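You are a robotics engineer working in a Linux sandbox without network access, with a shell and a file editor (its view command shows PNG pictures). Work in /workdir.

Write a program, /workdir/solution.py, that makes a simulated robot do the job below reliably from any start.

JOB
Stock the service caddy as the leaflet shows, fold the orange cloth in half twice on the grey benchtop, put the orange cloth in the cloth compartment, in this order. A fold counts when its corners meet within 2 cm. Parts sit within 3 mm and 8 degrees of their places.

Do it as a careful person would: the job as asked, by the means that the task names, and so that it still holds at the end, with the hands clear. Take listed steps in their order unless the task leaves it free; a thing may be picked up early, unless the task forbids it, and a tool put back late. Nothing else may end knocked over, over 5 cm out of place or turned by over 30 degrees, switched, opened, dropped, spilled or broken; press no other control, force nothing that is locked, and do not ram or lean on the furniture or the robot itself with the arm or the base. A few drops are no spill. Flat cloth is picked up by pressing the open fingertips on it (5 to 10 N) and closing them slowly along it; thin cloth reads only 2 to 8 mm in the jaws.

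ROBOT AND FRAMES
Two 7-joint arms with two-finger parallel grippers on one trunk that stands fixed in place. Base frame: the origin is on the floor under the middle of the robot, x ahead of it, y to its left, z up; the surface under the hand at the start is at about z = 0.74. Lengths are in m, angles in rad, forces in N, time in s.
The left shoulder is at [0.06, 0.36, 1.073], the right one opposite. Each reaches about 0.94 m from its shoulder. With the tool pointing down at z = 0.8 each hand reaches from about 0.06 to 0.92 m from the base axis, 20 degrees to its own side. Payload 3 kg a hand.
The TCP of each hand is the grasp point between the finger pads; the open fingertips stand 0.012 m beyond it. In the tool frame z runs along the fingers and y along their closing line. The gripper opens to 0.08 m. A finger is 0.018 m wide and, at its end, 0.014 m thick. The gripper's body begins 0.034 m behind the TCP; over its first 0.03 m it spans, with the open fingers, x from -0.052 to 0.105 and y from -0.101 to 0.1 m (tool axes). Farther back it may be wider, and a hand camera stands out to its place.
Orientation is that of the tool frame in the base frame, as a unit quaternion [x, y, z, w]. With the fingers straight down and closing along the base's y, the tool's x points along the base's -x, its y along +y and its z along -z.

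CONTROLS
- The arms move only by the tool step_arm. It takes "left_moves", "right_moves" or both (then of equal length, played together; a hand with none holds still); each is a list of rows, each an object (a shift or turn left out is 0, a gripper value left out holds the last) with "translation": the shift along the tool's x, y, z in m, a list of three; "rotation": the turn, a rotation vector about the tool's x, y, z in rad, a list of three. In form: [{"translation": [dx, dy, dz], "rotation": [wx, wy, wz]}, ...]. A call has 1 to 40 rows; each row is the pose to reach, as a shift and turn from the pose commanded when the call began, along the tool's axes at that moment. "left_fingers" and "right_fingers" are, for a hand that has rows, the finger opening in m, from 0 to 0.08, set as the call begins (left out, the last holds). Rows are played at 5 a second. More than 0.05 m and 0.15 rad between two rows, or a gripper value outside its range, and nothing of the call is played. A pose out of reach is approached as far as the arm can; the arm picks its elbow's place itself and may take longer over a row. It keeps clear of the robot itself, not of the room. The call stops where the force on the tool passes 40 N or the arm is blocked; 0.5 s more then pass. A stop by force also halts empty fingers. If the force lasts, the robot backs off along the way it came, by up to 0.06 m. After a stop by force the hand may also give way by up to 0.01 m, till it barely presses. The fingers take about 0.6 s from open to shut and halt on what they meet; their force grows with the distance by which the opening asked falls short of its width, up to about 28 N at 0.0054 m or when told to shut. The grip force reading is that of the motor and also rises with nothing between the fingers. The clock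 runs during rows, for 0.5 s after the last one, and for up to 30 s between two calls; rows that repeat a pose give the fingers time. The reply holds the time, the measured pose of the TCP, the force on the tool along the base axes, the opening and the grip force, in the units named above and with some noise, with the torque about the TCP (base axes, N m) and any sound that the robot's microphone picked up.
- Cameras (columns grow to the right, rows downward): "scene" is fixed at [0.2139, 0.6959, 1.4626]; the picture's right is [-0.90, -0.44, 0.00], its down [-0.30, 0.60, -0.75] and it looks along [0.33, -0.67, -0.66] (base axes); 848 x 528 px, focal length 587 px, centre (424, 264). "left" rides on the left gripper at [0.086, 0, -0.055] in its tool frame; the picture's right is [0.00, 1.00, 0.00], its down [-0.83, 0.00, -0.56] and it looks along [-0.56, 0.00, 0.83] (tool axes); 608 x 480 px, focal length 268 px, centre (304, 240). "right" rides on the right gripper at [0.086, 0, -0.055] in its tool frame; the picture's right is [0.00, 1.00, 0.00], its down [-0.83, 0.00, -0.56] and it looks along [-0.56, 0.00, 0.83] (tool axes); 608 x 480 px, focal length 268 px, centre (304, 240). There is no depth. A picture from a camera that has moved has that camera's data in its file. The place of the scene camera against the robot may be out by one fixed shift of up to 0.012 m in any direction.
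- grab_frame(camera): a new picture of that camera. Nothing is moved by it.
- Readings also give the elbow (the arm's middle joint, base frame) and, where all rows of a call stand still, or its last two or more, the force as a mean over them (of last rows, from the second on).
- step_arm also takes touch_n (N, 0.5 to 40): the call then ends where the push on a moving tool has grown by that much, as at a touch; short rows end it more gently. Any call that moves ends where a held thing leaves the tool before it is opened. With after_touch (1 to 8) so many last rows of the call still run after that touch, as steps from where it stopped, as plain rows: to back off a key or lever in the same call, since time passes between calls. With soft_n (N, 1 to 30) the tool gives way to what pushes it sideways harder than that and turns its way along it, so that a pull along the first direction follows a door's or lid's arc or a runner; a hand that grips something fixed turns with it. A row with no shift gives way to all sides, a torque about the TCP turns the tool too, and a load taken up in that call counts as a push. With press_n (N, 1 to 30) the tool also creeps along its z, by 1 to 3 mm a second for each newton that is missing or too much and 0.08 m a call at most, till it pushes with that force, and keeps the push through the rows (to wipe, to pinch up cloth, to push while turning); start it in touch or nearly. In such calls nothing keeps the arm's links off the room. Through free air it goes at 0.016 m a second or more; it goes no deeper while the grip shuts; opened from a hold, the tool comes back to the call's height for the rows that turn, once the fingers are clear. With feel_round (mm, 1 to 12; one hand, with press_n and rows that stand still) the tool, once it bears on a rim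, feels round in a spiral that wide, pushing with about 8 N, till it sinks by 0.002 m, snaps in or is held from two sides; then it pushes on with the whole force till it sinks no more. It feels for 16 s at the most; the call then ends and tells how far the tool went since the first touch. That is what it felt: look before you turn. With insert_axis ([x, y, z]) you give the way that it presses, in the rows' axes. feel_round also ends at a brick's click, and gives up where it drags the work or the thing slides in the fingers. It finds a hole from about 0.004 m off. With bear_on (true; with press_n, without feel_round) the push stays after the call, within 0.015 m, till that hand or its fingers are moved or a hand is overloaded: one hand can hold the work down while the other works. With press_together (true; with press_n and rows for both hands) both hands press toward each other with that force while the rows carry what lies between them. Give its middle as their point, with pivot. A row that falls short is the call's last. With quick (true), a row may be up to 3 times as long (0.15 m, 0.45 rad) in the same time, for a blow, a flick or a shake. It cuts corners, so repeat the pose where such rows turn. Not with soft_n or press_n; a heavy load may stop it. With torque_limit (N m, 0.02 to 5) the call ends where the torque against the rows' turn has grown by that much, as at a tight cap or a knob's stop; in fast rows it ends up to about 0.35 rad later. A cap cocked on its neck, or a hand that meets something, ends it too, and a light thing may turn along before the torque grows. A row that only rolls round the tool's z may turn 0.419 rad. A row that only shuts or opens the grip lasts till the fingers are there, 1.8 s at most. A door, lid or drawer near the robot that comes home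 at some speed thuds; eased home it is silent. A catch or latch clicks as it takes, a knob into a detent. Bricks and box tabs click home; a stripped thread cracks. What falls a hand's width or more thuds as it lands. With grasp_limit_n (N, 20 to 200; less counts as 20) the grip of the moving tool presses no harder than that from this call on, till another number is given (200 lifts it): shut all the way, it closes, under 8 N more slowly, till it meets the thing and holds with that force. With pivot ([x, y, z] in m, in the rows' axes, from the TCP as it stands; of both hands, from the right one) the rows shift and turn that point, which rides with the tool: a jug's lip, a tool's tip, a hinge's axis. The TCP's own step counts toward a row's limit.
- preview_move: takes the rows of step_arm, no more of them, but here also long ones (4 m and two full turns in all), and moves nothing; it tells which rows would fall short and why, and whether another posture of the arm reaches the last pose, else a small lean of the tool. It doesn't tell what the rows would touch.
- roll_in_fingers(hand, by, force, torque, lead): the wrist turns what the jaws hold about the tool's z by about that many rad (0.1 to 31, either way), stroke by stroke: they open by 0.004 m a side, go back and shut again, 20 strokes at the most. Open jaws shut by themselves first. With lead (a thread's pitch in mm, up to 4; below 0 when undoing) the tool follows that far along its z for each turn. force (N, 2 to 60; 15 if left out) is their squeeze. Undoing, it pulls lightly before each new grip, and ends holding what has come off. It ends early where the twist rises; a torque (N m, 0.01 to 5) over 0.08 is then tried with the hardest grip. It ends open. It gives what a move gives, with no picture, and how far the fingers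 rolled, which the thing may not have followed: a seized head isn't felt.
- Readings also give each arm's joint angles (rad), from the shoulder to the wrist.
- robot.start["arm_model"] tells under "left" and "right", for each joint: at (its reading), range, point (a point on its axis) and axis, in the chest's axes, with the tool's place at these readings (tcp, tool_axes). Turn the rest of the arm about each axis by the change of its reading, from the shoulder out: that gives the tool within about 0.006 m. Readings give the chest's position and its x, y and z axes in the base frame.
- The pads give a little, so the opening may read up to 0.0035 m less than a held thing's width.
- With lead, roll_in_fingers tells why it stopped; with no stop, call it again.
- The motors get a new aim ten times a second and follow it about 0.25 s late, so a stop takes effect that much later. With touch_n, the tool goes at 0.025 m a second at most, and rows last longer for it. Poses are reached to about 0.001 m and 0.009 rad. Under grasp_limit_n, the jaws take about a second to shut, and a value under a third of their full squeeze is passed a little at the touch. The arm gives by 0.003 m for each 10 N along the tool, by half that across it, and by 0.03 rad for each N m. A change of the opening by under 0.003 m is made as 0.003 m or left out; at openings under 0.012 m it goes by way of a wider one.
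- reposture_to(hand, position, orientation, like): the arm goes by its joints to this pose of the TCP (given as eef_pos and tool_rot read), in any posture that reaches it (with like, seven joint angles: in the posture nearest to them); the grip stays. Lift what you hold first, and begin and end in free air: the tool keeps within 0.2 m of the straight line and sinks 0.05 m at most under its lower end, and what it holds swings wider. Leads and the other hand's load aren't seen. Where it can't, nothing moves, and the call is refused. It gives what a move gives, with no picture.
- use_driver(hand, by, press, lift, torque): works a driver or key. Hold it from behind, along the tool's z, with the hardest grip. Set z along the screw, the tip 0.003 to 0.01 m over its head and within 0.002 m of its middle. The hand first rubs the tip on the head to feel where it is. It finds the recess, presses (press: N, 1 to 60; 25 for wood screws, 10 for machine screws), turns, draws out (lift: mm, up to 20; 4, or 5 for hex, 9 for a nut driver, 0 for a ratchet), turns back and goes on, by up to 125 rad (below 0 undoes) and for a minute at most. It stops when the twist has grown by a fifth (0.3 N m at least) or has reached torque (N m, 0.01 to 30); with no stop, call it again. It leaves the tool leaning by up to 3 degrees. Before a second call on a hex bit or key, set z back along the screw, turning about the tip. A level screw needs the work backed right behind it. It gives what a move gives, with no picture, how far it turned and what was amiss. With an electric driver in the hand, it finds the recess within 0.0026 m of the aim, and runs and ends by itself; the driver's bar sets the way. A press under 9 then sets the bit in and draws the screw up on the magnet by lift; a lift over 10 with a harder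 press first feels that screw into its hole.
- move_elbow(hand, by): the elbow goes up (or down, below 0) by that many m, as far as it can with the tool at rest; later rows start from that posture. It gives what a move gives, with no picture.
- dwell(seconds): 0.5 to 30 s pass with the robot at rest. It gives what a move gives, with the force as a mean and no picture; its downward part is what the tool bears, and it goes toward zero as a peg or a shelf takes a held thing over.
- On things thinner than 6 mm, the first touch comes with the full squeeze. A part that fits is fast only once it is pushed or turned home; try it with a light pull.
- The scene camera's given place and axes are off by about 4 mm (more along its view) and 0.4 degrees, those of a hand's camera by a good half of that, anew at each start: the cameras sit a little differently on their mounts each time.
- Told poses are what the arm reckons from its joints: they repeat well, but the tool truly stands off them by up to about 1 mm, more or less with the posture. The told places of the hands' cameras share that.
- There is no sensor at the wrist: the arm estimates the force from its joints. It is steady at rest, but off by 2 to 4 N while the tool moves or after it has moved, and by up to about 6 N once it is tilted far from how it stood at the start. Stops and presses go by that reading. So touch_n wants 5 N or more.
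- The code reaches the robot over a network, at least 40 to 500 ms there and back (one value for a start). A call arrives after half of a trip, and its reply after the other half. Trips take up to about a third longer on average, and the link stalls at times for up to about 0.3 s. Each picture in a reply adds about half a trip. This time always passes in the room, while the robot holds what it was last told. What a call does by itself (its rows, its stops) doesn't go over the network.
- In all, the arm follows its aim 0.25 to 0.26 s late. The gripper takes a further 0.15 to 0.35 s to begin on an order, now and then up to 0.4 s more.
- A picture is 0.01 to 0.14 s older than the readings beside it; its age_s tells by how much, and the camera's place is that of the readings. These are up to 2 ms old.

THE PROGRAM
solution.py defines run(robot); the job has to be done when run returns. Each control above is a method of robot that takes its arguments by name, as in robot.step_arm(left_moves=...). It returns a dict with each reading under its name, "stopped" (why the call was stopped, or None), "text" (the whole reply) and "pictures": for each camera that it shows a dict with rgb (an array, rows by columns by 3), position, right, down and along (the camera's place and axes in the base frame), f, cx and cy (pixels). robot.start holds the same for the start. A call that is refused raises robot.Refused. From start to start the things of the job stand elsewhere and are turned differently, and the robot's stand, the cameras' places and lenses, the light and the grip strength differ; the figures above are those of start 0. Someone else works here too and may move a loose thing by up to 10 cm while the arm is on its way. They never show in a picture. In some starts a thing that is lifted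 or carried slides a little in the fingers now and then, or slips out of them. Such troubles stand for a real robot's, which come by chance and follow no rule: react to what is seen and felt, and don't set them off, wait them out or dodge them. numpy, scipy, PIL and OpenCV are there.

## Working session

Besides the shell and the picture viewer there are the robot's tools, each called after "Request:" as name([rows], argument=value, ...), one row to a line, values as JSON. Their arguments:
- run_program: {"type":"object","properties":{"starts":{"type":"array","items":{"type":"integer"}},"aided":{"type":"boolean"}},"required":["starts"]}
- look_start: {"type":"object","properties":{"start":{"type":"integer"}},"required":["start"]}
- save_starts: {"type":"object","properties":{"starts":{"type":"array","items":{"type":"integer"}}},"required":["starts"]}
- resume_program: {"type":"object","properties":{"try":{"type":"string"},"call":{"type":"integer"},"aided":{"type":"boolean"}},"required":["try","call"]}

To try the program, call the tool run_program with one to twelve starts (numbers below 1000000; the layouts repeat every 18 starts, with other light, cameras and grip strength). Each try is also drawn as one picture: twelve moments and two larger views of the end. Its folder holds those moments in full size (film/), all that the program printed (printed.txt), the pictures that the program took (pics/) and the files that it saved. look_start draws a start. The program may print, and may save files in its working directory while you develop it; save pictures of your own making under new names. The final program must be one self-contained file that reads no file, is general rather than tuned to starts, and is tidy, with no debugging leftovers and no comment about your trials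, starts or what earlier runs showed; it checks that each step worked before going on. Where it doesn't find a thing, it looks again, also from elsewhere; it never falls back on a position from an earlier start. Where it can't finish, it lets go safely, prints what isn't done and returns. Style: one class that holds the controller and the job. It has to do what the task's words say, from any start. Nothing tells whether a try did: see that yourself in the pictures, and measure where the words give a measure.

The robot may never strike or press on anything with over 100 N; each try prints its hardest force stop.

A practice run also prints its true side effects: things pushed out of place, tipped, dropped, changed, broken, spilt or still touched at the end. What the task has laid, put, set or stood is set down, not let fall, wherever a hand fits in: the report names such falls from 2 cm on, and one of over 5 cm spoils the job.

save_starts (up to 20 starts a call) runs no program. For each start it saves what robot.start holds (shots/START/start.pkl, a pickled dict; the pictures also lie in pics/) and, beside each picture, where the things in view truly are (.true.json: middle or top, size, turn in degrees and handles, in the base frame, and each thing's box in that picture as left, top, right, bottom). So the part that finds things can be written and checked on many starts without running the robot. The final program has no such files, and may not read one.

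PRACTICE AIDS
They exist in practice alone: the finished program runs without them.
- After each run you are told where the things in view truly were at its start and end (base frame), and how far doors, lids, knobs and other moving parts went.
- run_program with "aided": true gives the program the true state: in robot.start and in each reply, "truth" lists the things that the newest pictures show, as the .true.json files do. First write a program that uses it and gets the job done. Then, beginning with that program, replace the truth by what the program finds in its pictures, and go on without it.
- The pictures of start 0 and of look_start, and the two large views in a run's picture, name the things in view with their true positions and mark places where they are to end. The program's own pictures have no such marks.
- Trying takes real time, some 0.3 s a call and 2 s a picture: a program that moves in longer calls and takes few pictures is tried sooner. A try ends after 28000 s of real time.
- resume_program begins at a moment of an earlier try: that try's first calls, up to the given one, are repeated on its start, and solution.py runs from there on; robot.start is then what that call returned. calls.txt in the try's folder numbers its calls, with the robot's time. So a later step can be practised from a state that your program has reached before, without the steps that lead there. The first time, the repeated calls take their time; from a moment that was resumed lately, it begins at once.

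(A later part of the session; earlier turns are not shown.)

```bash
cd /workdir; cat src/d_ctrl.py; cat src/z_run.py; cat dev/full.py
```

```text
class CaddyJob:
    """The controller of the two arms and the job that it does."""

    def __init__(self, robot):
        self.robot = robot
        self.reading = robot.start
        self.mount = {hand: np.eye(4) for hand in HANDS}
        self.grey = {}
        self.table = BENCH_HEIGHT
        self.bench = self.caddy = self.leaflet = None
        self.places, self.last_seen, self.refuted = {}, {}, []
        self.mishap = False
        self.stocked = set()
        self.held = {hand: None for hand in HANDS}
        self.heap = np.zeros((0, 3))
        self.chance = np.random.default_rng(0)

    # ------------------------------------------------------------ moving

    def tool(self, hand):
        turn = Rotation.from_quat(self.reading[hand + "_tool_rot"]).as_rotvec()
        return place(self.reading[hand + "_eef_pos"], turn)

    def pose(self, hand):
        return tool_pose(hand, self.tool(hand))

    def opening(self, hand):
        return self.reading[hand + "_grip_width"]

    def rows(self, hand, poses):
        back = np.linalg.inv(self.tool(hand))
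        steps = [back @ tool_place(pose) for pose in poses]
        return [{"translation": m[:3, 3].tolist(), "rotation": Rotation.from_matrix(m[:3, :3]).as_rotvec().tolist()}
                for m in steps]

    def move(self, ways, step=0.04, grips=None, **options):
        """Take each hand through its list of poses, together. False if something stopped them."""
        tracks = {hand: [self.pose(hand)] for hand in ways}
        for goals in zip(*ways.values()):
            count = max(steps_between(tracks[hand][-1], goal, step) for hand, goal in zip(ways, goals))
            for hand, goal in zip(ways, goals):
                tracks[hand] += list(np.linspace(tracks[hand][-1], goal, count + 1)[1:])
        options.update({hand + "_fingers": float(width) for hand, width in (grips or {}).items()})
        tracks = {hand: track[1:] for hand, track in tracks.items()}
        while any(tracks.values()):
            count = 20 if any(abs(t[:40][-1][3] - t[0][3]) > 2.6 for t in tracks.values()) else 40
            moves = {hand + "_moves": self.rows(hand, track[:count]) for hand, track in tracks.items()}
            self.reading = self.robot.step_arm(**moves, **options)
            if self.reading["stopped"]:
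                return False
            tracks = {hand: track[count:] for hand, track in tracks.items()}
            if any(t and np.linalg.norm((t[0] - self.pose(hand))[:3]) > 0.048 for hand, t in tracks.items()):
                return False
        return True

    def grip(self, widths, rows=5, **options):
        options.update({hand + "_fingers": float(width) for hand, width in widths.items()})
        self.reading = self.robot.step_arm(**{hand + "_moves": [{}] * rows for hand in widths}, **options)

    def near(self, hand, pose, tolerance=0.004):
        gap = self.pose(hand) - pose
        return np.linalg.norm(gap[:3]) < tolerance and np.linalg.norm(wrap(gap[3:])) < 10 * tolerance

    def room(self, points, target=None):
        """How far each point is from the leaflet, the wall and the parts other than a target."""
        gaps = [leaflet_distance(self.leaflet, points), WALL - carry(np.linalg.inv(self.bench), points)[:, 0]]
        if target is not None:
            gaps.append(caddy_distance(self.caddy, points))
        for thing in PARTS:
            if thing.name in self.places and thing is not target:
                gaps += [solid_distance(shape, self.places[thing.name], points) for shape in thing.solids]
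        return np.min(gaps, axis=0)

    def clearance(self, hand, poses, opening, target=None, lenient=False):
        """The least gap between the arm and the room over these poses; -1 if one is out of reach."""
        tips = np.vstack(fingers(opening, np.vstack([PAD, KNUCKLE])))
        if self.held[hand] is not None:
            tips = np.vstack([tips, carry(self.held[hand].matrix, self.held[hand].thing.points[::3])])
        points, radii, lowest = [], [], np.inf
        for pose in poses:
            reached, balls = arm_shape(hand, pose)
            if not reached and not lenient:
                return -1.0
            matrix = tool_place(pose)
            body = carry(matrix, HAND_BODY)
            points += [carry(matrix, tips), body, balls[:, :3]]
            radii += [np.zeros(len(tips) + len(body)), balls[:, 3]]
            lowest = min(lowest, body[:, 2].min(), (balls[:, 2] - balls[:, 3]).min())
        return min((self.room(np.vstack(points), target) - np.concatenate(radii)).min(), lowest - self.table)

    def routes(self, hand, start, goal):
        """Lists of poses to pass between two poses, the plainest first."""
        def raised(pose, z):
            return shifted(pose, UP * max(0.0, z - pose[2]))

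        def drawn_back(pose, x):
            return shifted(pose, [min(0.0, x - pose[0]), 0, 0])

        cruise = self.table + 0.095 + (self.held[hand].thing.hold if self.held[hand] else 0.005)
        for z in (cruise, cruise + 0.06):
            a, b = raised(start, z), raised(goal, z)
            yield from ([a, b], [a, np.r_[a[:3], b[3:]], b], [a, np.r_[b[:3], a[3:]], b])
            for x in self.leaflet[0, 3] - np.array([0.0, 0.06, 0.12]):
                yield [a, drawn_back(a, x), drawn_back(b, x), b]
            middle = np.array([self.leaflet[0, 3] - 0.14, SIDE[hand] * 0.06, z])
            yield [a, np.r_[middle, a[3:]], np.r_[middle, a[3], 0, 0], np.r_[middle, b[3], 0, 0], np.r_[middle, b[3:]], b]
        yield [raised(start, self.table + 0.35), raised(goal, self.table + 0.35)]

    def travel(self, hand, goal, opening=None):
        """Go to a pose in free air, round the leaflet and over everything else."""
        start, width = self.pose(hand), max(self.opening(hand), opening or 0)
        wanted = min(0.015, self.clearance(hand, [start, goal], width, lenient=True) - 0.001)
        best, best_route = -np.inf, None
        for route in self.routes(hand, start, goal):
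            corners = [start] + route + [goal]
            poses = np.vstack([np.linspace(a, b, steps_between(a, b, 0.02, 0.2) + 1)[1:]
                               for a, b in zip(corners, corners[1:])])
            gap = self.clearance(hand, poses, width, lenient=True)
            merit = min(0.0, gap - wanted) - 0.002 * sum(not arm_shape(hand, pose)[0] for pose in poses)
            if merit > best and gap > min(wanted, 0.003) - 0.002:
                best, best_route = merit, route
            if best == 0:
                break
        if best_route is None:
            return False
        arrived = self.move({hand: best_route + [goal]}, grips=None if opening is None else {hand: opening})
        if arrived and not self.near(hand, goal) and self.near(hand, goal, 0.03):
            self.move({hand: [goal, goal]})
        return self.near(hand, goal, 0.008)

    def parking(self, hand):
        return pose_at((0.38, 0.47 if hand == "left" else self.bench[1, 3] - 0.42, self.table + 0.26))

    def park(self, hand):
        if not self.near(hand, self.parking(hand), 0.03):
            self.travel(hand, self.parking(hand))

    # ------------------------------------------------------------ looking

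    def look(self, hand):
        """A picture from a hand, with the benchtop's colour as 1 and the hand itself blanked."""
        shot = self.robot.grab_frame(camera=hand)["pictures"][hand]
        told = place(shot["position"])
        told[:3, :3] = Rotation.from_matrix(np.c_[shot["right"], shot["down"], shot["along"]]).as_matrix()
        view = Bag(hand=hand, told=told, camera=told @ self.mount[hand], maps={},
                   focal=np.array([shot["f"], shot["cx"] - 0.5, shot["cy"] - 0.5]),
                   rgb=cv2.GaussianBlur(shot["rgb"].astype(np.float32), (0, 0), 0.6))
        own = [points for shape in (PAD, np.vstack([PAD[PAD[:, 2] < 0], KNUCKLE]))
               for points in fingers(self.opening(hand), shape)]
        view = without(view, [carry(self.tool(hand), points) for points in own])
        view.rgb[425:] = np.nan
        if self.bench is None:
            spots = block((0.42, -0.24, self.table), (0.55, 0.16, self.table), 0.01)
        else:
            spots = carry(self.bench, block((-0.27, -0.16, 0), (0.27, 0.4, 0), 0.01))
            spots = spots[leaflet_distance(self.leaflet, spots) > 0.02]
        tones = sample(view.rgb, pixels(view, spots))
        tones = tones[np.isfinite(tones[:, 0])]
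        tones = tones[np.ptp(tones, axis=1) < 0.3 * tones.max(1, initial=0)]
        if hand in self.grey:
            relative = tones / self.grey[hand]
            tones = tones[(np.ptp(relative, axis=1) < 0.12 * relative.max(1, initial=0)) & (relative[:, 1] > 0.5)]
        if len(tones) > 40:
            self.grey[hand] = np.median(tones, axis=0)
        view.rgb /= self.grey.get(hand, np.nanmedian(view.rgb[::8, ::8], axis=(0, 1)))
        return view

    def find_caddy(self, view, around, span, turn):
        """The caddy's place within a span and turn of the given one, and the share of its rims met."""
        points, directions = socket_outline()
        rims, holes = [(points + inset * np.cross(UP, directions))[::3] for inset in (0.0018, 0.009)]

        def light_on_dark(v):
            light = np.nan_to_num(v.rgb.mean(2), nan=1.0)
            floor = cv2.morphologyEx(light, cv2.MORPH_OPEN, np.ones((11, 11)))
            return cv2.GaussianBlur((light - floor) * ramp(floor, 0.8, 0.55), (0, 0), 1.0) + 0 * v.rgb[..., 0]

        origins = around[:3, 3] + block((-span, -span, 0), (span, span, 0), 0.003)
        yaws = heading(around[:2, 0]) + np.linspace(-turn, turn, 2 * round(turn / 0.05) + 1)
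        rough, = sweep([view], light_on_dark, rims, holes, origins, yaws)
        return refine([view], rough, socket_outline, (0.005, 0.005, 0.005, 0, 0, 0.03), (4, 3, 2), True)

    def find_leaflet(self, views):
        points, directions = leaflet_outline()
        normal = unit(np.array([-LEAFLET_TOP[1], 0, LEAFLET_TOP[0]]))
        inward = np.cross(normal, directions)[::2]

        def warmth(v):
            paper = 6 * np.log((v.rgb[..., 0] + 0.1) / (v.rgb[..., 2] + 0.1))
            return cv2.GaussianBlur(np.clip(paper, -0.3, 0.7) + 0.5 * v.rgb[..., 1].clip(0, 1.3), (0, 0), 1.5)

        origins = lattice(np.arange(0.48, 0.9, 0.006), np.arange(-0.32, 0.15, 0.006), [self.table])
        guesses = sweep(views, warmth, points[::2] + 0.007 * inward, points[::2] - 0.007 * inward, origins,
                        np.arange(-0.12, 0.13, 0.03), 4)
        return max((refine(views, guess, leaflet_outline, (0.01, 0.01, 0, 0, 0, 0.03), (9, 5, 3, 2), True)
                    for guess in guesses), key=lambda fit: fit[1])

    def find_bench(self, views):
        points, directions = bench_outline()
        inward = np.cross(UP, directions)
        expected = np.r_[carry(self.caddy, [0.0875, 0.278, 0])[:2], self.table]

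        def coolness(v):
            return 4 * np.log((v.rgb[..., 2] + 0.1) / (v.rgb[..., 0] + 0.1)) + v.rgb[..., 1]

        origins = expected + block((-0.1, -0.1, 0), (0.1, 0.1, 0), 0.004)
        rough, = sweep(views, coolness, points + 0.004 * inward, points - 0.004 * inward, origins,
                       [heading(self.caddy[:2, 0])])
        return refine(views, rough, bench_outline, (0.005, 0.005, 0, 0, 0, 0.01), (4, 2), True)

    def calibrate(self, hand, views, with_caddy):
        """Find how the camera sits on its mount, and with it the caddy, from views of the sockets."""
        mount, caddy, points = self.mount[hand], self.caddy, socket_outline()[0][::6]
        spread = np.r_[0.002, 0.002, 0.003, [0.002] * 3, np.array([0.005, 0.005, 0.001, 0.02]) * (with_caddy or 1e-3)]
        seen = [pixels(view, carry(self.find_caddy(view, caddy, 0.024, 0)[0], points)) for view in views]

        def arrange(state, view):
            return (view.told @ mount @ place(state[:3], state[3:6]),
                    place(state[6:9]) @ caddy @ place((0, 0, 0), state[9]))

        def misses(scaled):
            setups = [arrange(scaled * spread, view) for view in views]
            return np.r_[np.ravel([project(camera, view.focal, carry(matrix, points)) - spots
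                                   for (camera, matrix), view, spots in zip(setups, views, seen)]), scaled]

        start = least_squares(misses, np.zeros(len(spread)), loss="soft_l1").x * spread
        state, share = fit_edges(views, arrange, socket_outline, spread, (4, 3, 2, 2), True, start)
        if share > 0.55:
            self.mount[hand] = mount @ place(state[:3], state[3:6])
            self.caddy = arrange(state, views[0])[1]
            self.table = self.bench[2, 3] = self.leaflet[2, 3] = self.caddy[2, 3]
        return share

    def survey(self):
        """Find the caddy, the leaflet and the bench, and calibrate both hand cameras."""
        self.move({hand: [np.r_[self.pose(hand)[:2], 1.1, self.pose(hand)[3:]]] for hand in HANDS})
        for aside in (0, -0.07, 0.06):
            views = []
            for x, pitch in ((0.44, -0.3), (0.5, 0.4), (0.58, -0.15)):
                self.move({hand: [pose_at((x, SIDE[hand] * 0.26 - 0.08 + aside, 1.1), 0, pitch)] for hand in HANDS})
                views += [self.look(hand) for hand in HANDS]
            self.caddy, caddy_share = self.find_caddy(views[-1], place((0.53, -0.42, self.table)), 0.2, 0.15)
            leaflet, leaflet_share = self.find_leaflet(views)
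            bench, bench_share = self.find_bench(views)
            if min(caddy_share, leaflet_share, bench_share) > 0.4:
                break
        else:
            raise RuntimeError("the caddy, the leaflet or the bench cannot be made out")
        self.leaflet, self.bench, self.caddy[2, 3] = leaflet, bench, self.table
        self.park("left")
        sockets = carry(self.caddy, [0.097, 0, SOCKET_RIM])
        for hand, stands in (("right", ((0.2, 0, -0.35), (0.2, 0, 0.25), (0.19, 1.57, 0.1), (0.19, 2.3, -0.3))),
                             ("left", ((0.3, -1.1, 0.5), (0.24, -1.1, 0.5)))):
            views = []
            for distance, yaw, pitch in stands:
                poses = [viewing(sockets, distance + more, yaw, pitch) for more in np.arange(0, 0.3, 0.02)]
                pose = next((p for p in poses if self.clearance(hand, [p], 0.08) > 0.02), None)
                if pose is not None and self.travel(hand, pose):
                    views.append(self.look(hand))
            if self.calibrate(hand, views, hand == "right") <= 0.55 and hand == "right":
                raise RuntimeError("the sockets cannot be measured")
            if hand == "right":
                self.park(hand)

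    # ------------------------------------------------------------ the job

    def run(self):
        self.survey()
        self.scan()
        for thing in PARTS:
            self.stock(thing)


def run(robot):
    CaddyJob(robot).run()
from cl import *
def OC(job): return np.array(job.spy.truth['orange cloth']['own_corners'])
def rel(job):
    o=OC(job); o=o[np.argsort(o[:,2])]; return str(((o-o[0])[1:]*1000).round().astype(int).tolist()).replace(' ','')+' d%.0f/%.0f'%(1e3*cdist(o[:,:2],o[:,:2]).max(),1e3*cdist(o,o).max())
def pairs(job):
    o=OC(job); best=min((((0,1),(2,3)),((0,3),(1,2))),key=lambda ps:sum(math.dist(o[a],o[b]) for a,b in ps))
    ps=sorted(best,key=lambda p:-o[p[0],1]); out=[]
    for p in ps:
        a,b=sorted(p,key=lambda i:o[i,2]); out.append(((o[b]-o[a])*1000).round().astype(int).tolist())
    return str(out).replace(' ','')
def instrument(job):
    def pic(hand,tag='s'):
        v=job.robot.grab_frame(camera=hand)['pictures'][hand]['rgb']; cv2.imwrite(f'cloth/{tag}{job.spy.n:04d}.jpg',v[::-1,::-1,::-1])
        T=job.spy.truth.get('orange cloth'); T and job.log('pic',job.pose(hand),T['corners'],T['own_corners'])
    job.spy.pic=pic; last={'m':None}; see=job.see_cloth
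    def wrap_(name):
        m=getattr(job,name)
        def g(*a,**k):
            r=m(*a,**k); last['m']=(name,r)
            if name=='stowed' and 'orange cloth' in job.spy.truth:
                T=job.spy.truth['orange cloth']; c=carry(np.linalg.inv(job.caddy),np.array(T['corners']))[:,:2]-COMPARTMENT_MIDDLE
                job.log('#STOWED',r,rel(job),'out %.0f'%(1e3*(np.abs(c).max()-.095))); job.log('corners',c.round(3).tolist()); pic('right','e')
            return r
        setattr(job,name,g)
    for n in ('fold_once','fold_again','stow','stowed'): wrap_(n)
    def see2(*a,**k):
        ring=see(*a,**k)
        if last['m'] and last['m'][1] and job.T and ring is not None:
            n=last['m'][0]
            if n=='fold_once': job.log('#F1',pairs(job),oblong_of(ring,.1415,.283,TUNE.tol) is not None); os.rename(f'cloth/{job.spy.n:04d}.png',f'cloth/a{job.spy.n:04d}.png')
            if n=='fold_again': job.log('#F2',rel(job),oblong_of(ring,.1415,.1415,TUNE.tol) is not None); os.rename(f'cloth/{job.spy.n:04d}.png',f'cloth/b{job.spy.n:04d}.png'); pic('left','f')
        last['m']=None
        return ring
    job.see_cloth=see2
def start_no(): return int(re.findall(r'start(\d+)',os.getcwd())[0])
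def full(robot,cap,repeat=False,**tune):
    vars(TUNE).update(tune)
    job=make(robot,quiet=('lead','pinch_poses','take_cloth')); watch(job); instrument(job); job.spy.cap=cap
    def go():
        job.survey(); job.scan()
        for t in PARTS: job.stock(t)
        job.log('STOCKED',tune)
        job.pack_cloth()
        while repeat: job.pack_cloth()
    guard(job,go)
```

```bash
cd /workdir; cat src/f_cloth.py; cat dev/harness.py
```

```text
    # ------------------------------------------------------------ handling the cloth

    def free_top(self):
        """The corners (near right, far left) of the benchtop between its edges, the leaflet and the caddy."""
        foot = carry(self.leaflet, lattice([0], [-LEAFLET_WIDTH / 2, LEAFLET_WIDTH / 2], [0]))[:, 0].mean()
        right = carry(self.caddy, rectangle(CADDY_SIZE))[:, 1].max()
        near, left, _ = carry(self.bench, [-BENCH_SIZE[0] / 2, BENCH_SIZE[1] / 2, 0])
        return np.array([near, right]), np.array([min(foot, near + 0.42), left])

    def over(self, spot, height=0.0):
        """The TCP's place when the fingertips are this high over a spot of the bench."""
        return np.r_[spot[:2], self.table + FINGERTIP + height]

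    def aloof(self, poses):
        """Poses above these, from which the hands come to them and to which they withdraw."""
        aside = 0.08 * (len(poses) - 1)
        return kept_apart({hand: pose_at(self.over(pose[:2] + [0, SIDE[hand] * aside], 0.16), pose[3])
                           for hand, pose in poses.items()})

    def passable(self, stops):
        """Whether the hands can go through these poses without coming near the room or each other."""
        for a, b in zip(stops, stops[1:]):
            count = max(steps_between(a[hand], b[hand], 0.03, 0.25) for hand in a)
            tracks = {hand: np.linspace(a[hand], b[hand], count + 1)[1:] for hand in a}
            if any(self.clearance(hand, track, PINCH, "cloth", True) < 0.005 for hand, track in tracks.items()):
                return False
            if len(a) > 1 and any(arms_gap(dict(zip(tracks, poses))) < 0.02 for poses in zip(*tracks.values())):
                return False
        return True

    def follow(self, stops, step=0.04, **options):
        """Take the hands through a list of poses by hand. True if they arrive."""
        return (self.move({hand: [stop[hand] for stop in stops] for hand in stops[0]}, step, **options)
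                and all(self.near(hand, pose, 0.008) for hand, pose in stops[-1].items()))

    def outline(self, views, height=0.002):
        """The outline of the orange patch that the views show at a height over the bench; None if there is none."""
        parts = [carry(self.places[thing.name], thing.points) for thing in PARTS if thing.name in self.stocked]
        views = [without(view, parts) for view in views]
        low, high = self.free_top()
        axes = [np.arange(a, b, 0.001) for a, b in zip(low - [0.02, 0.24], high + [0.1, 0.02])]
        spots = lattice(*axes, [self.table + height])
        shown = np.fmin.reduce([sample(likeness(view, "orange"), pixels(view, spots)) for view in views])
        self.views = views
        return traced(shown.reshape(len(axes[0]), -1) > 0.5, spots[0, :2], 0.001)

    def see_cloth(self):
        """The outline of the cloth as both hands see it from above."""
        low, high = self.free_top()
        goals = {hand: viewing(np.r_[(low + high) / 2 + [0, SIDE[hand] * 0.16], self.table], 0.36, 0, -0.25) for hand in HANDS}
        risen = {hand: shifted(self.pose(hand), UP * max(0, self.table + 0.17 - self.pose(hand)[2])) for hand in HANDS}
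        self.follow([risen, goals], grips={hand: PINCH for hand in HANDS})
        return self.outline([self.look(hand) for hand in HANDS])

    def pinch_options(self, hand, spot, yaw):
        """The ways to pinch at a spot that the room allows, the best first: upright and with this yaw."""
        reach, found = spot - SHOULDER[hand][:2], []
        for turn, pitch in itertools.product(np.arange(-8, 8) * math.pi / 8, (0, 0.2, 0.4, 0.55, -0.2, -0.35)):
            pose = tool_pose(hand, tool_place(pose_at(self.over(spot), yaw + turn, pitch)))
            twist = SIDE[hand] * (pose[3] - 0.6 * heading(reach)) + 0.4
            tips = carry(tool_place(pose), np.vstack(fingers(PINCH, np.zeros((1, 3)))))
            if (abs(twist) < 1.9 and self.edge_distance(tips).min() > 0
                    and self.clearance(hand, [pose, shifted(pose, UP * 0.03)], PINCH, "cloth") > 0.008):
                cost = abs(wrap(turn, 0, math.pi)) + 2 * abs(pitch) + 0.3 * abs(twist) + 3 * np.linalg.norm(reach)
                found.append(Bag(hand=hand, pose=pose, cost=cost, balls=hand_balls(hand, pose)))
        return sorted(found, key=lambda option: option.cost)

    def pinch_poses(self, holds):
        """The best poses, by hand, to pinch the cloth at one or two spots; None if there are none."""
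        choices = []
        for hands in itertools.permutations(HANDS, len(holds)):
            if sum(SIDE[hand] * spot[1] for hand, (spot, _) in zip(hands, holds)) > -0.04 or len(holds) == 1:
                choices += itertools.product(*[self.pinch_options(hand, *hold) for hand, hold in zip(hands, holds)])
        choices = (choice for choice in sorted(choices, key=lambda options: sum(option.cost for option in options))
                   if len(choice) == 1 or gap_between(choice[0].balls, choice[1].balls) > ELBOW_ROOM)
        for choice in itertools.islice(choices, 8):
            poses = {option.hand: option.pose for option in choice}
            if self.passable([{hand: self.pose(hand) for hand in poses}, self.aloof(poses), lifted(poses, 0.03)]):
                return poses
        return None

    def pinch(self, poses, opening=PINCH):
        """Pinch the cloth up with these hands. If one of them misses it, all let go."""
        for hand in set(HANDS) - set(poses):
            self.park(hand)
        taken = self.follow([self.aloof(poses), lifted(poses, 0.03)], grips={hand: opening for hand in poses})
        for hand, pose in poses.items():
            taken = taken and (self.gather(hand, pose, opening) or self.gather(hand, pose, min(opening + 0.014, 0.08)))
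        if not taken:
            self.release(list(poses))
        return taken

    def gather(self, hand, pose, opening):
        """Press the open fingertips on the cloth and close them along it. True if they hold it."""
        if abs(self.opening(hand) - opening) > 0.005:
            self.move({hand: [shifted(pose, UP * 0.03)]}, 0.015)
            self.grip({hand: opening}, 4)
        self.move({hand: [shifted(pose, UP * 0.003)]}, 0.005, touch_n=10)
        press = TUNE.press if opening > PINCH else 7
        self.grip({hand: opening}, 3, press_n=press)
        self.grip({hand: 0}, 2, press_n=press)
        if self.reading["stopped"]:
            self.grip({hand: 0})
        return 0.001 < self.opening(hand) < 0.015

    def release(self, hands, opening=PINCH):
        self.grip({hand: opening for hand in hands}, 4)
        poses = {hand: self.pose(hand) for hand in hands}
        self.follow([lifted(poses, 0.02), lifted(poses, 0.05), self.aloof(poses)])

    def lead(self, stops, step=0.025):
        """Take the held cloth through these poses. If that fails, it is put down over the bench."""
        hands = list(stops[0])
        if self.follow(stops, step) and all(self.opening(hand) > 0.0005 for hand in hands):
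            return True
        low, high = self.free_top()
        poses = {hand: self.pose(hand) for hand in hands}
        middle = np.mean([pose[:2] for hand, pose in poses.items() if self.opening(hand) > 0.0005] or [low], axis=0)
        shift = np.clip(middle, low + 0.13, high - 0.13) - middle
        spots = {hand: np.clip(pose[:2] + shift, low + 0.03, high - 0.09) for hand, pose in poses.items()}
        self.follow([kept_apart({hand: pose_at(self.over(spots[hand], max(0.04, share * (pose[2] - self.table))), pose[3])
                                 for hand, pose in poses.items()}) for share in (1, 0.5, 0)], 0.025)
        self.release(hands)
        return False

    def hang(self, hands, bulk, spot, length, yaw=None):
        """Peel the held cloth off the bench from over its bulk, till it hangs free over the spot."""
        start = {hand: self.pose(hand) for hand in hands}
        middle = np.mean([pose[:2] for pose in start.values()], axis=0)
        turn = wrap(math.pi / 2 - heading(start["left"] - start["right"])) if len(hands) > 1 else 0.0
        bulk = np.clip(bulk, *[corner + inset for corner, inset in zip(self.free_top(), (0.1, -0.1))])
        course = np.array([np.r_[middle, 0.02, 0], np.r_[(middle + bulk) / 2, 0.3 * length, 0.2],
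                           np.r_[(middle + 3 * bulk) / 4, 0.6 * length, 0.5],
                           np.r_[(bulk + spot) / 2, 0.9 * length, 0.8], np.r_[spot, length, 1]])
        stops = [lifted(start, 0.02)]
        for x, y, height, share in subdivided(course, 3):
            poses = {}
            for hand, pose in start.items():
                goal = SIDE[hand] * np.clip(SIDE[hand] * (pose[3] + turn), -2.0, 0.9) if yaw is None else yaw
                offset = carry(place((x, y, 0), share * turn), np.r_[(pose[:2] - middle) * (1 - 0.03 * share), 0])
                poses[hand] = pose_at(self.over(offset, height), pose[3] + share * (goal - pose[3]),
                                      *pose[4:] * max(0, 1 - 3 * share))
            stops.append(kept_apart(poses))
        return self.lead(stops + stops[-1:] * 6)

    def trail(self, hands, way, course):
        """Take the hands, as they stand to each other, this way through a course of (distance, height)."""
        start = {hand: self.pose(hand) for hand in hands}
        return self.lead([kept_apart({hand: pose_at(self.over(pose[:2] + distance * np.array(way), height), pose[3])
                                      for hand, pose in start.items()}) for distance, height in course], 0.02)

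    def draw_out(self, hand, bulk):
        """Hang the cloth from one point and lay it along the bench: its lowest corner trails."""
        low, high = self.free_top()
        if (self.hang([hand], bulk, np.array([(low[0] + high[0]) / 2, low[1] + 0.04]), 0.395, -SIDE[hand] * 0.6) and
                self.trail([hand], (0, 1), ((0.055, 0.36), (0.13, 0.32), (0.3, 0.17), (0.45, 0.03), (0.49, 0.006)))):
            self.release([hand])

    def spread(self, plan, bulk):
        """Hang the cloth from two points of a hem and lay it down toward the robot.

        If it hangs from its far corners and comes to lie square, it is folded instead. True if so.
        """
        low, high = self.free_top()
        far = cross(self.pose("left")[:2] - self.pose("right")[:2], bulk - self.pose("right")[:2]) > 0
        spot = np.array([min(high[0] - 0.05, low[0] + 0.36), np.clip(0, low[1] + 0.25, high[1] - 0.2)])
        more = 0.0 if plan.whole else 0.02
        if not (self.hang(HANDS, bulk, spot, 0.29 + more) and self.trail(HANDS, (-1, 0), np.add(HALF_LAY, (0, more)))):
            return False
        corners = self.trailing_corners(HANDS, (-1, 0), CLOTH_SIDE) if plan.whole and far else None
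        if corners is not None:
            return self.fold_back({"left": HEM_INSET / CLOTH_SIDE, "right": 1 - HEM_INSET / CLOTH_SIDE}, corners, 0.005, PINCH)
        rest = min(0.11 + more, self.pose("left")[0] - low[0] - 0.025)
        if self.trail(HANDS, (-1, 0), ((0.55 * rest, 0.08), (0.9 * rest, 0.03), (rest, 0.006))):
            self.release(HANDS)
        return False

    def trailing_corners(self, hands, way, width):
        """The two corners of the edge that trails behind the hands; None unless it lies square."""
        middle = np.mean([self.pose(hand)[:2] for hand in hands], axis=0) - 0.175 * np.array(way)
        rings = [self.outline([self.look(hand)]) for hand in hands]
        found = []
        for ring, side in ((rings[0], -1), (rings[-1], 1)):
            expected = middle + side * width / 2 * square_to(way)
            found += [corner.tip for corner in ([] if ring is None else corners_of(ring))
                      if np.linalg.norm(corner.tip - expected) < 0.04 and abs(corner.angle - math.pi / 2) < 0.4][:1]
        self.log("trailing", found)
        return np.array(found) if len(found) == 2 and abs(math.dist(*found) - width) < 0.016 else None

    def fold_back(self, shares, corners, height, opening):
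        """Carry the held edge back onto the trailing one; each hand holds it at a share of its length."""
        way = -square_to(unit(corners[1] - corners[0]))
        turn = wrap(heading(way), 0, math.pi / 2)
        stops = [kept_apart({hand: pose_at(self.over(corners[0] + share * (corners[1] - corners[0]) + (distance + (opening - PINCH) / 2) * way,
                                                     height + rise), self.pose(hand)[3] + turn)
                             for hand, share in shares.items()}) for distance, rise in FOLD_ARC]
        if not self.lead(stops, 0.02):
            return False
        self.release(list(shares), opening)
        return True

    def take_cloth(self, plans):
        """Pinch the cloth as the best plan that the room allows has it. Returns that plan, or None."""
        for plan in sorted(plans, key=lambda plan: -plan.merit - 0.1 * self.chance.normal()):
            poses = self.pinch_poses(plan.holds)
            if poses is not None:
                plan.hands = list(poses)
                self.log("PLAN", plan)
                return plan if self.pinch(poses) else None
        return None

    def shift_cloth(self):
        """Lift the cloth off whatever it may hide, and heap it up on the freest spot of the bench."""
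        ring = self.see_cloth()
        plan = None if ring is None else self.take_cloth(tips_of(ring))
        if plan is None:
            return False
        (hand,), bulk, (low, high) = plan.hands, ring.mean(0), self.free_top()
        spots = block(np.r_[low + 0.13, self.table + 0.02], np.r_[high - [0.1, 0.13], self.table + 0.02], 0.01)
        spot = spots[np.argmax(np.minimum(self.room(spots), np.linalg.norm(spots[:, :2] - bulk, axis=1) - 0.09))]
        if self.hang([hand], bulk, bulk, 0.395, -SIDE[hand] * 0.6):
            if self.trail([hand], spot[:2] - self.pose(hand)[:2], ((0, 0.45), (1, 0.45), (1, 0.25), (1, 0.05))):
                self.release([hand])
        self.mishap, self.refuted = True, []
        return True

    def fold_once(self, ring):
        """Work the cloth open by one step. True if that step could end with folding it in half."""
        plan = self.take_cloth(hems_of(ring) + tips_of(ring))
        if plan is not None and len(plan.hands) == 1:
            self.draw_out(plan.hands[0], ring.mean(0))
        return plan is not None and len(plan.hands) > 1 and self.spread(plan, ring.mean(0))

    def fold_again(self, corners):
        """Turn the oblong's right end over onto its left one. True if it was let go there."""
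        hand, (far_left, near_left, near_right, far_right) = "right", corners
        end, target = (near_right + far_right) / 2, (near_left + far_left) / 2
        way = unit(target - end)
        start = pose_at(self.over(end + (TUNE.op / 2 - TUNE.margin) * way), heading(far_right - near_right), 0, TUNE.roll)

        def arc(edge):
            goal = pose_at(self.over(edge - TUNE.short * way, TUNE.h), heading(far_left - near_left), 0, -TUNE.tilt)
            return [{hand: shifted(start + share * (goal - start), UP * TUNE.rise * math.sqrt(share * (1 - share)))}
                    for share in (1 - np.cos(np.linspace(0, math.pi, 17)[1:])) / 2]

        if not (self.pinch({hand: start}, TUNE.op) and self.lead(arc(target)[:11], 0.02)):
            return False
        ring = self.outline([self.look(hand)])
        ahead = [] if ring is None else (ring - target)[np.abs(cross(ring - target, way)) < 0.04] @ way
        ahead = [distance for distance in ahead if abs(distance + 0.012) < 0.025]
        self.log("#ahead", np.median(ahead) if ahead else None, len(ahead))
        stops = arc(target + way * (np.median(ahead) if len(ahead) > 10 else -0.012))
        if not self.lead(stops[11:] + stops[-1:], 0.02):
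            return False
        self.grip({hand: 0.07}, 4)
        self.follow([{hand: backed(stops[-1][hand], 0.03)}, {hand: shifted(backed(stops[-1][hand], 0.05), UP * 0.08)}], 0.02)
        return True

    def stow(self, corners):
        """Carry the square to its compartment by the corner where all layers end. True if it was let go there."""
        hand, middle = "right", corners.mean(0)
        outward = unit(corners[0] - middle)
        spot = corners[0] - TUNE.inset * outward
        if not self.pinch({hand: at_ease(hand, pose_at(self.over(spot), heading(outward)))}, 0.08):
            return False
        yaw = heading(self.caddy[:2, 0]) + 0.75 * math.pi
        way = np.array([math.cos(yaw), math.sin(yaw)])
        goal = carry(self.caddy, np.r_[COMPARTMENT_MIDDLE, 0])[:2] + math.dist(spot, middle) * way
        rise = [pose_at(self.over(spot + share * (middle - spot), height), heading(outward))
                for share, height in ((0, 0.02), (0.3, 0.06), (0.7, 0.13), (1, 0.22), (1, 0.22))]
        descent = [pose_at(self.over(goal - before * way, height), yaw) for before, height in TUNE.lay]
        if not self.lead([{hand: at_ease(hand, pose)} for pose in rise + descent[:3]]):
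            return False
        self.spy.pic(hand)
        if not self.lead([{hand: at_ease(hand, pose)} for pose in descent[3:]], 0.015):
            return False
        self.release([hand], 0.05)
        return True

    def stowed(self):
        """Whether a look from above shows the cloth as a square inside its compartment."""
        middle = carry(self.caddy, np.r_[COMPARTMENT_MIDDLE, 0])
        view = self.view_from("right", [at_ease("right", viewing(middle, distance, 0, -0.45)) for distance in (0.26, 0.3, 0.35)])
        ring = None if view is None else self.outline([view], 0.01)
        if ring is None or oblong_of(ring, CLOTH_SIDE / 2, CLOTH_SIDE / 2, 0.025) is None:
            return False
        local = carry(np.linalg.inv(self.caddy), np.c_[ring, np.full(len(ring), self.table)])
        return np.abs(local[:, :2] - COMPARTMENT_MIDDLE).max() < COMPARTMENT_SIZE / 2 + 0.002

    def pack_cloth(self):
        """Fold the cloth twice and stow it. Where a step has not come out right, the folding begins anew."""
        folds = 0
        for _ in range(60):
            ring = self.see_cloth()
            if ring is None:
                continue
            corners = oblong_of(ring, CLOTH_SIDE / 2, CLOTH_SIDE / folds, TUNE.tol) if folds else None
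            if corners is None:
                folds = int(self.fold_once(ring))
            elif folds == 1:
                folds += self.fold_again(corners)
            elif self.stow(corners):
                folds = 0
                if self.stowed():
                    return
        raise RuntimeError("the cloth could not be folded and stowed")
"""dev harness: logs calls, truth comparisons, and saves views"""
import sys, time, pickle, traceback, os, functools
import numpy as np
import job as J
from job import *
np.set_printoptions(precision=4, suppress=True, linewidth=200)
class Spy:
    def __init__(s, robot, log): s.r = robot; s.start = robot.start; s.Refused = robot.Refused; s.truth = {}; s.log = log; s.n = 0; s.t = 0; s.cap = 1e9; s.take(robot.start)
    def take(s, r):
        for t in r.get('truth') or []: s.truth[t['name']] = t
        s.t = r.get('t', s.t)
    def __getattr__(s, name):
        def f(**kw):
            if s.t > s.cap: raise TimeoutError('cap')
            r = getattr(s.r, name)(**kw); s.take(r); s.n += 1
            if name == 'step_arm':
                hs = [h for h in HANDS if h + '_moves' in kw]
                extra = {k: (round(v, 4) if isinstance(v, float) else v) for k, v in kw.items() if 'moves' not in k}
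                s.log(f"  . {len(kw[hs[0] + '_moves'])}r", *[f"{h[0]}{r[h + '_eef_pos']} w{r[h + '_grip_width']} F{r[h + '_force']}" for h in hs], extra or '', ('STOP ' + r['stopped'].split('): ')[-1].replace('the force on the tool ', '')[:44]) if r['stopped'] else '', [f'{k[:30]}:{str(v)[:90]}' for k, v in r.items() if 'sound' in k or 'heard' in k or 'short' in k or 'out of reach' in k] or '')
            return r
        return f
def short(v):
    if isinstance(v, np.ndarray):
        if v.shape == (4, 4): return f"[{v[:3, 3]} yaw {np.degrees(heading(v[:2, 0])):.1f} tilt {np.degrees(np.arccos(np.clip(v[2, 2], -1, 1))):.1f}]"
        return str(v.round(4).tolist()) if v.size <= 16 else f'arr{v.shape}'
    if isinstance(v, Bag):
        if hasattr(v, 'name'): return v.name.split()[0]
        if hasattr(v, 'rgb'): return 'view'
        return '{' + ' '.join(f'{k}={short(x)}' for k, x in vars(v).items()) + '}'
    if isinstance(v, (tuple, list)): return '(' + ', '.join(short(x) for x in v[:8]) + ')'
    if isinstance(v, dict): return '{' + ', '.join(f'{k}:{short(x)}' for k, x in v.items()) + '}'
    if isinstance(v, (float, np.floating)): return f'{v:.4f}'
    return 'fn' if callable(v) else str(v)
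QUIET = set('tool pose opening rows move grip near room clearance parking park look in_sight standing bench_spots hover grasps still_held setting socket run cloth_spots colour_fit guesses locate travel let_go routes doubt note hold_point onward_grasps view_from approach free_top over upward edge_distance cloth_distance on_support pinch_options aloof passable follow outline gather'.split())
def make(robot, quiet=()):
    f = open('log.txt', 'w'); t0 = time.time()
    def log(*a): print(f'{spy.n:4d} {spy.t:6.1f}', *[short(x) if isinstance(x, Bag) else x for x in a], file=f, flush=True)
    spy = Spy(robot, log); job = J.CaddyJob(spy); job.log = log; job.spy = spy
    def wrapm(name):
        m = getattr(job, name)
        def g(*a, **k):
            if name in ('stock', 'pick', 'insert', 'set_aside', 'scan'): log('>>', name, *[short(x) for x in a])
            c = time.process_time(); r = m(*a, **k); c = time.process_time() - c
            x = ''
            th = a[0] if a and isinstance(a[0], Bag) and hasattr(a[0], 'name') else None
            if name == 'measure_held' and job.held[a[0]]:
                h = job.held[a[0]]; M = job.tool(a[0]) @ h.matrix; T = spy.truth.get(h.thing.name)
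                x = f"inhand {h.matrix[:3, 3]} lean {h.matrix[0, 2]:.3f}" + (f" ERR {1000 * (carry(M, UP * h.thing.height / 2) - T['centre']).round(4)} ttilt {T['tilt']}" if T else '')
            if name in ('measure', 'inspect') and th.name in job.places:
                m_ = job.places[th.name]; T = spy.truth.get(th.name); x = short(m_) + (f" axis {m_[:3, 2].round(2)}" if lies(m_) else '')
                if T: x += f" ERR {1000 * (carry(m_, UP * th.height / 2) - T['centre']).round(4)} " + (f"ttilt {T['tilt']}" if lies(m_) or T['tilt'] > 3 else '' if th.round else f"{wrap(np.degrees(heading(m_[:2, 0])) + 90 - T['yaw'], 0, 180):.1f}")
            if name == 'seated' and th.name in spy.truth:
                T = spy.truth[th.name]; x = f"TRUE off {1000 * (T['centre'] - carry(job.socket(th, job.caddy), UP * th.height / 2)).round(4)} yaw {T['yaw']} tilt {T['tilt']}"
            if name == 'calibrate': x = f"{1000 * job.mount[a[0]][:3, 3]} {1000 * Rotation.from_matrix(job.mount[a[0]][:3, :3]).as_rotvec()} caddy {short(job.caddy)}"
            if name == 'scan': x = {n.split()[0]: (('L' if lies(m_) else '') + str(round(1000 * np.linalg.norm(carry(m_, UP * .027)[:2] - spy.truth[n]['centre'][:2]))) if n in spy.truth else ('L' if lies(m_) else '') + str(m_[:2, 3].round(3))) for n, m_ in job.places.items() if n not in job.stocked}
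            if name in ('pinch','hang','trail','release','fold_back','stow','trailing_corners') and 'orange cloth' in spy.truth: x = 'OC ' + str(spy.truth['orange cloth']['own_corners'])
            log(name, *[short(v) for v in a if not (isinstance(v, Bag) and hasattr(v, 'rgb'))], '->', short(r), x, f'cpu {c:.1f}' if c > 1 else '')
            return r
        setattr(job, name, g)
    for name, v in vars(J.CaddyJob).items():
        if callable(v) and not name.startswith('_') and name not in QUIET and name not in quiet: wrapm(name)
    for fn in ('refine',):
        orig = getattr(J, fn)
        def g(*a, orig=orig, **k):
            r = orig(*a, **k); os.environ.get('V') and log('    refine', short(r)); return r
        setattr(J, fn, g)
    look = job.look
    def lk(hand):
        v = look(hand)
        os.makedirs('views', exist_ok=True)
        st = {k: x for k, x in vars(job).items() if not callable(x) and k not in ("robot", "spy", "views")}
        st['reading'] = {k: x for k, x in job.reading.items() if k not in ('pictures', 'text')}
        pickle.dump((Bag(**{**vars(v), 'rgb': v.rgb.astype(np.float16)}), st, dict(spy.truth)), open(f'views/{spy.n:04d}.pkl', 'wb'))
        return v
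    job.look = lk
    return job
def guard(job, fn):
    t = time.time()
    try: fn(); print('OK', round(time.time() - t))
    except Exception as e:
        job.log(traceback.format_exc()); print('EXC', repr(e)[:200])
def load(path):
    v, st, truth = pickle.load(open(path, 'rb')); v.rgb = v.rgb.astype(np.float32); v.maps = {}
    job = J.CaddyJob(Bag(start=None)); vars(job).update(st)
    for h in job.held.values():
        if h is not None: h.thing = next(p for p in PARTS if p.name == h.thing.name)
    return v, job, truth
```

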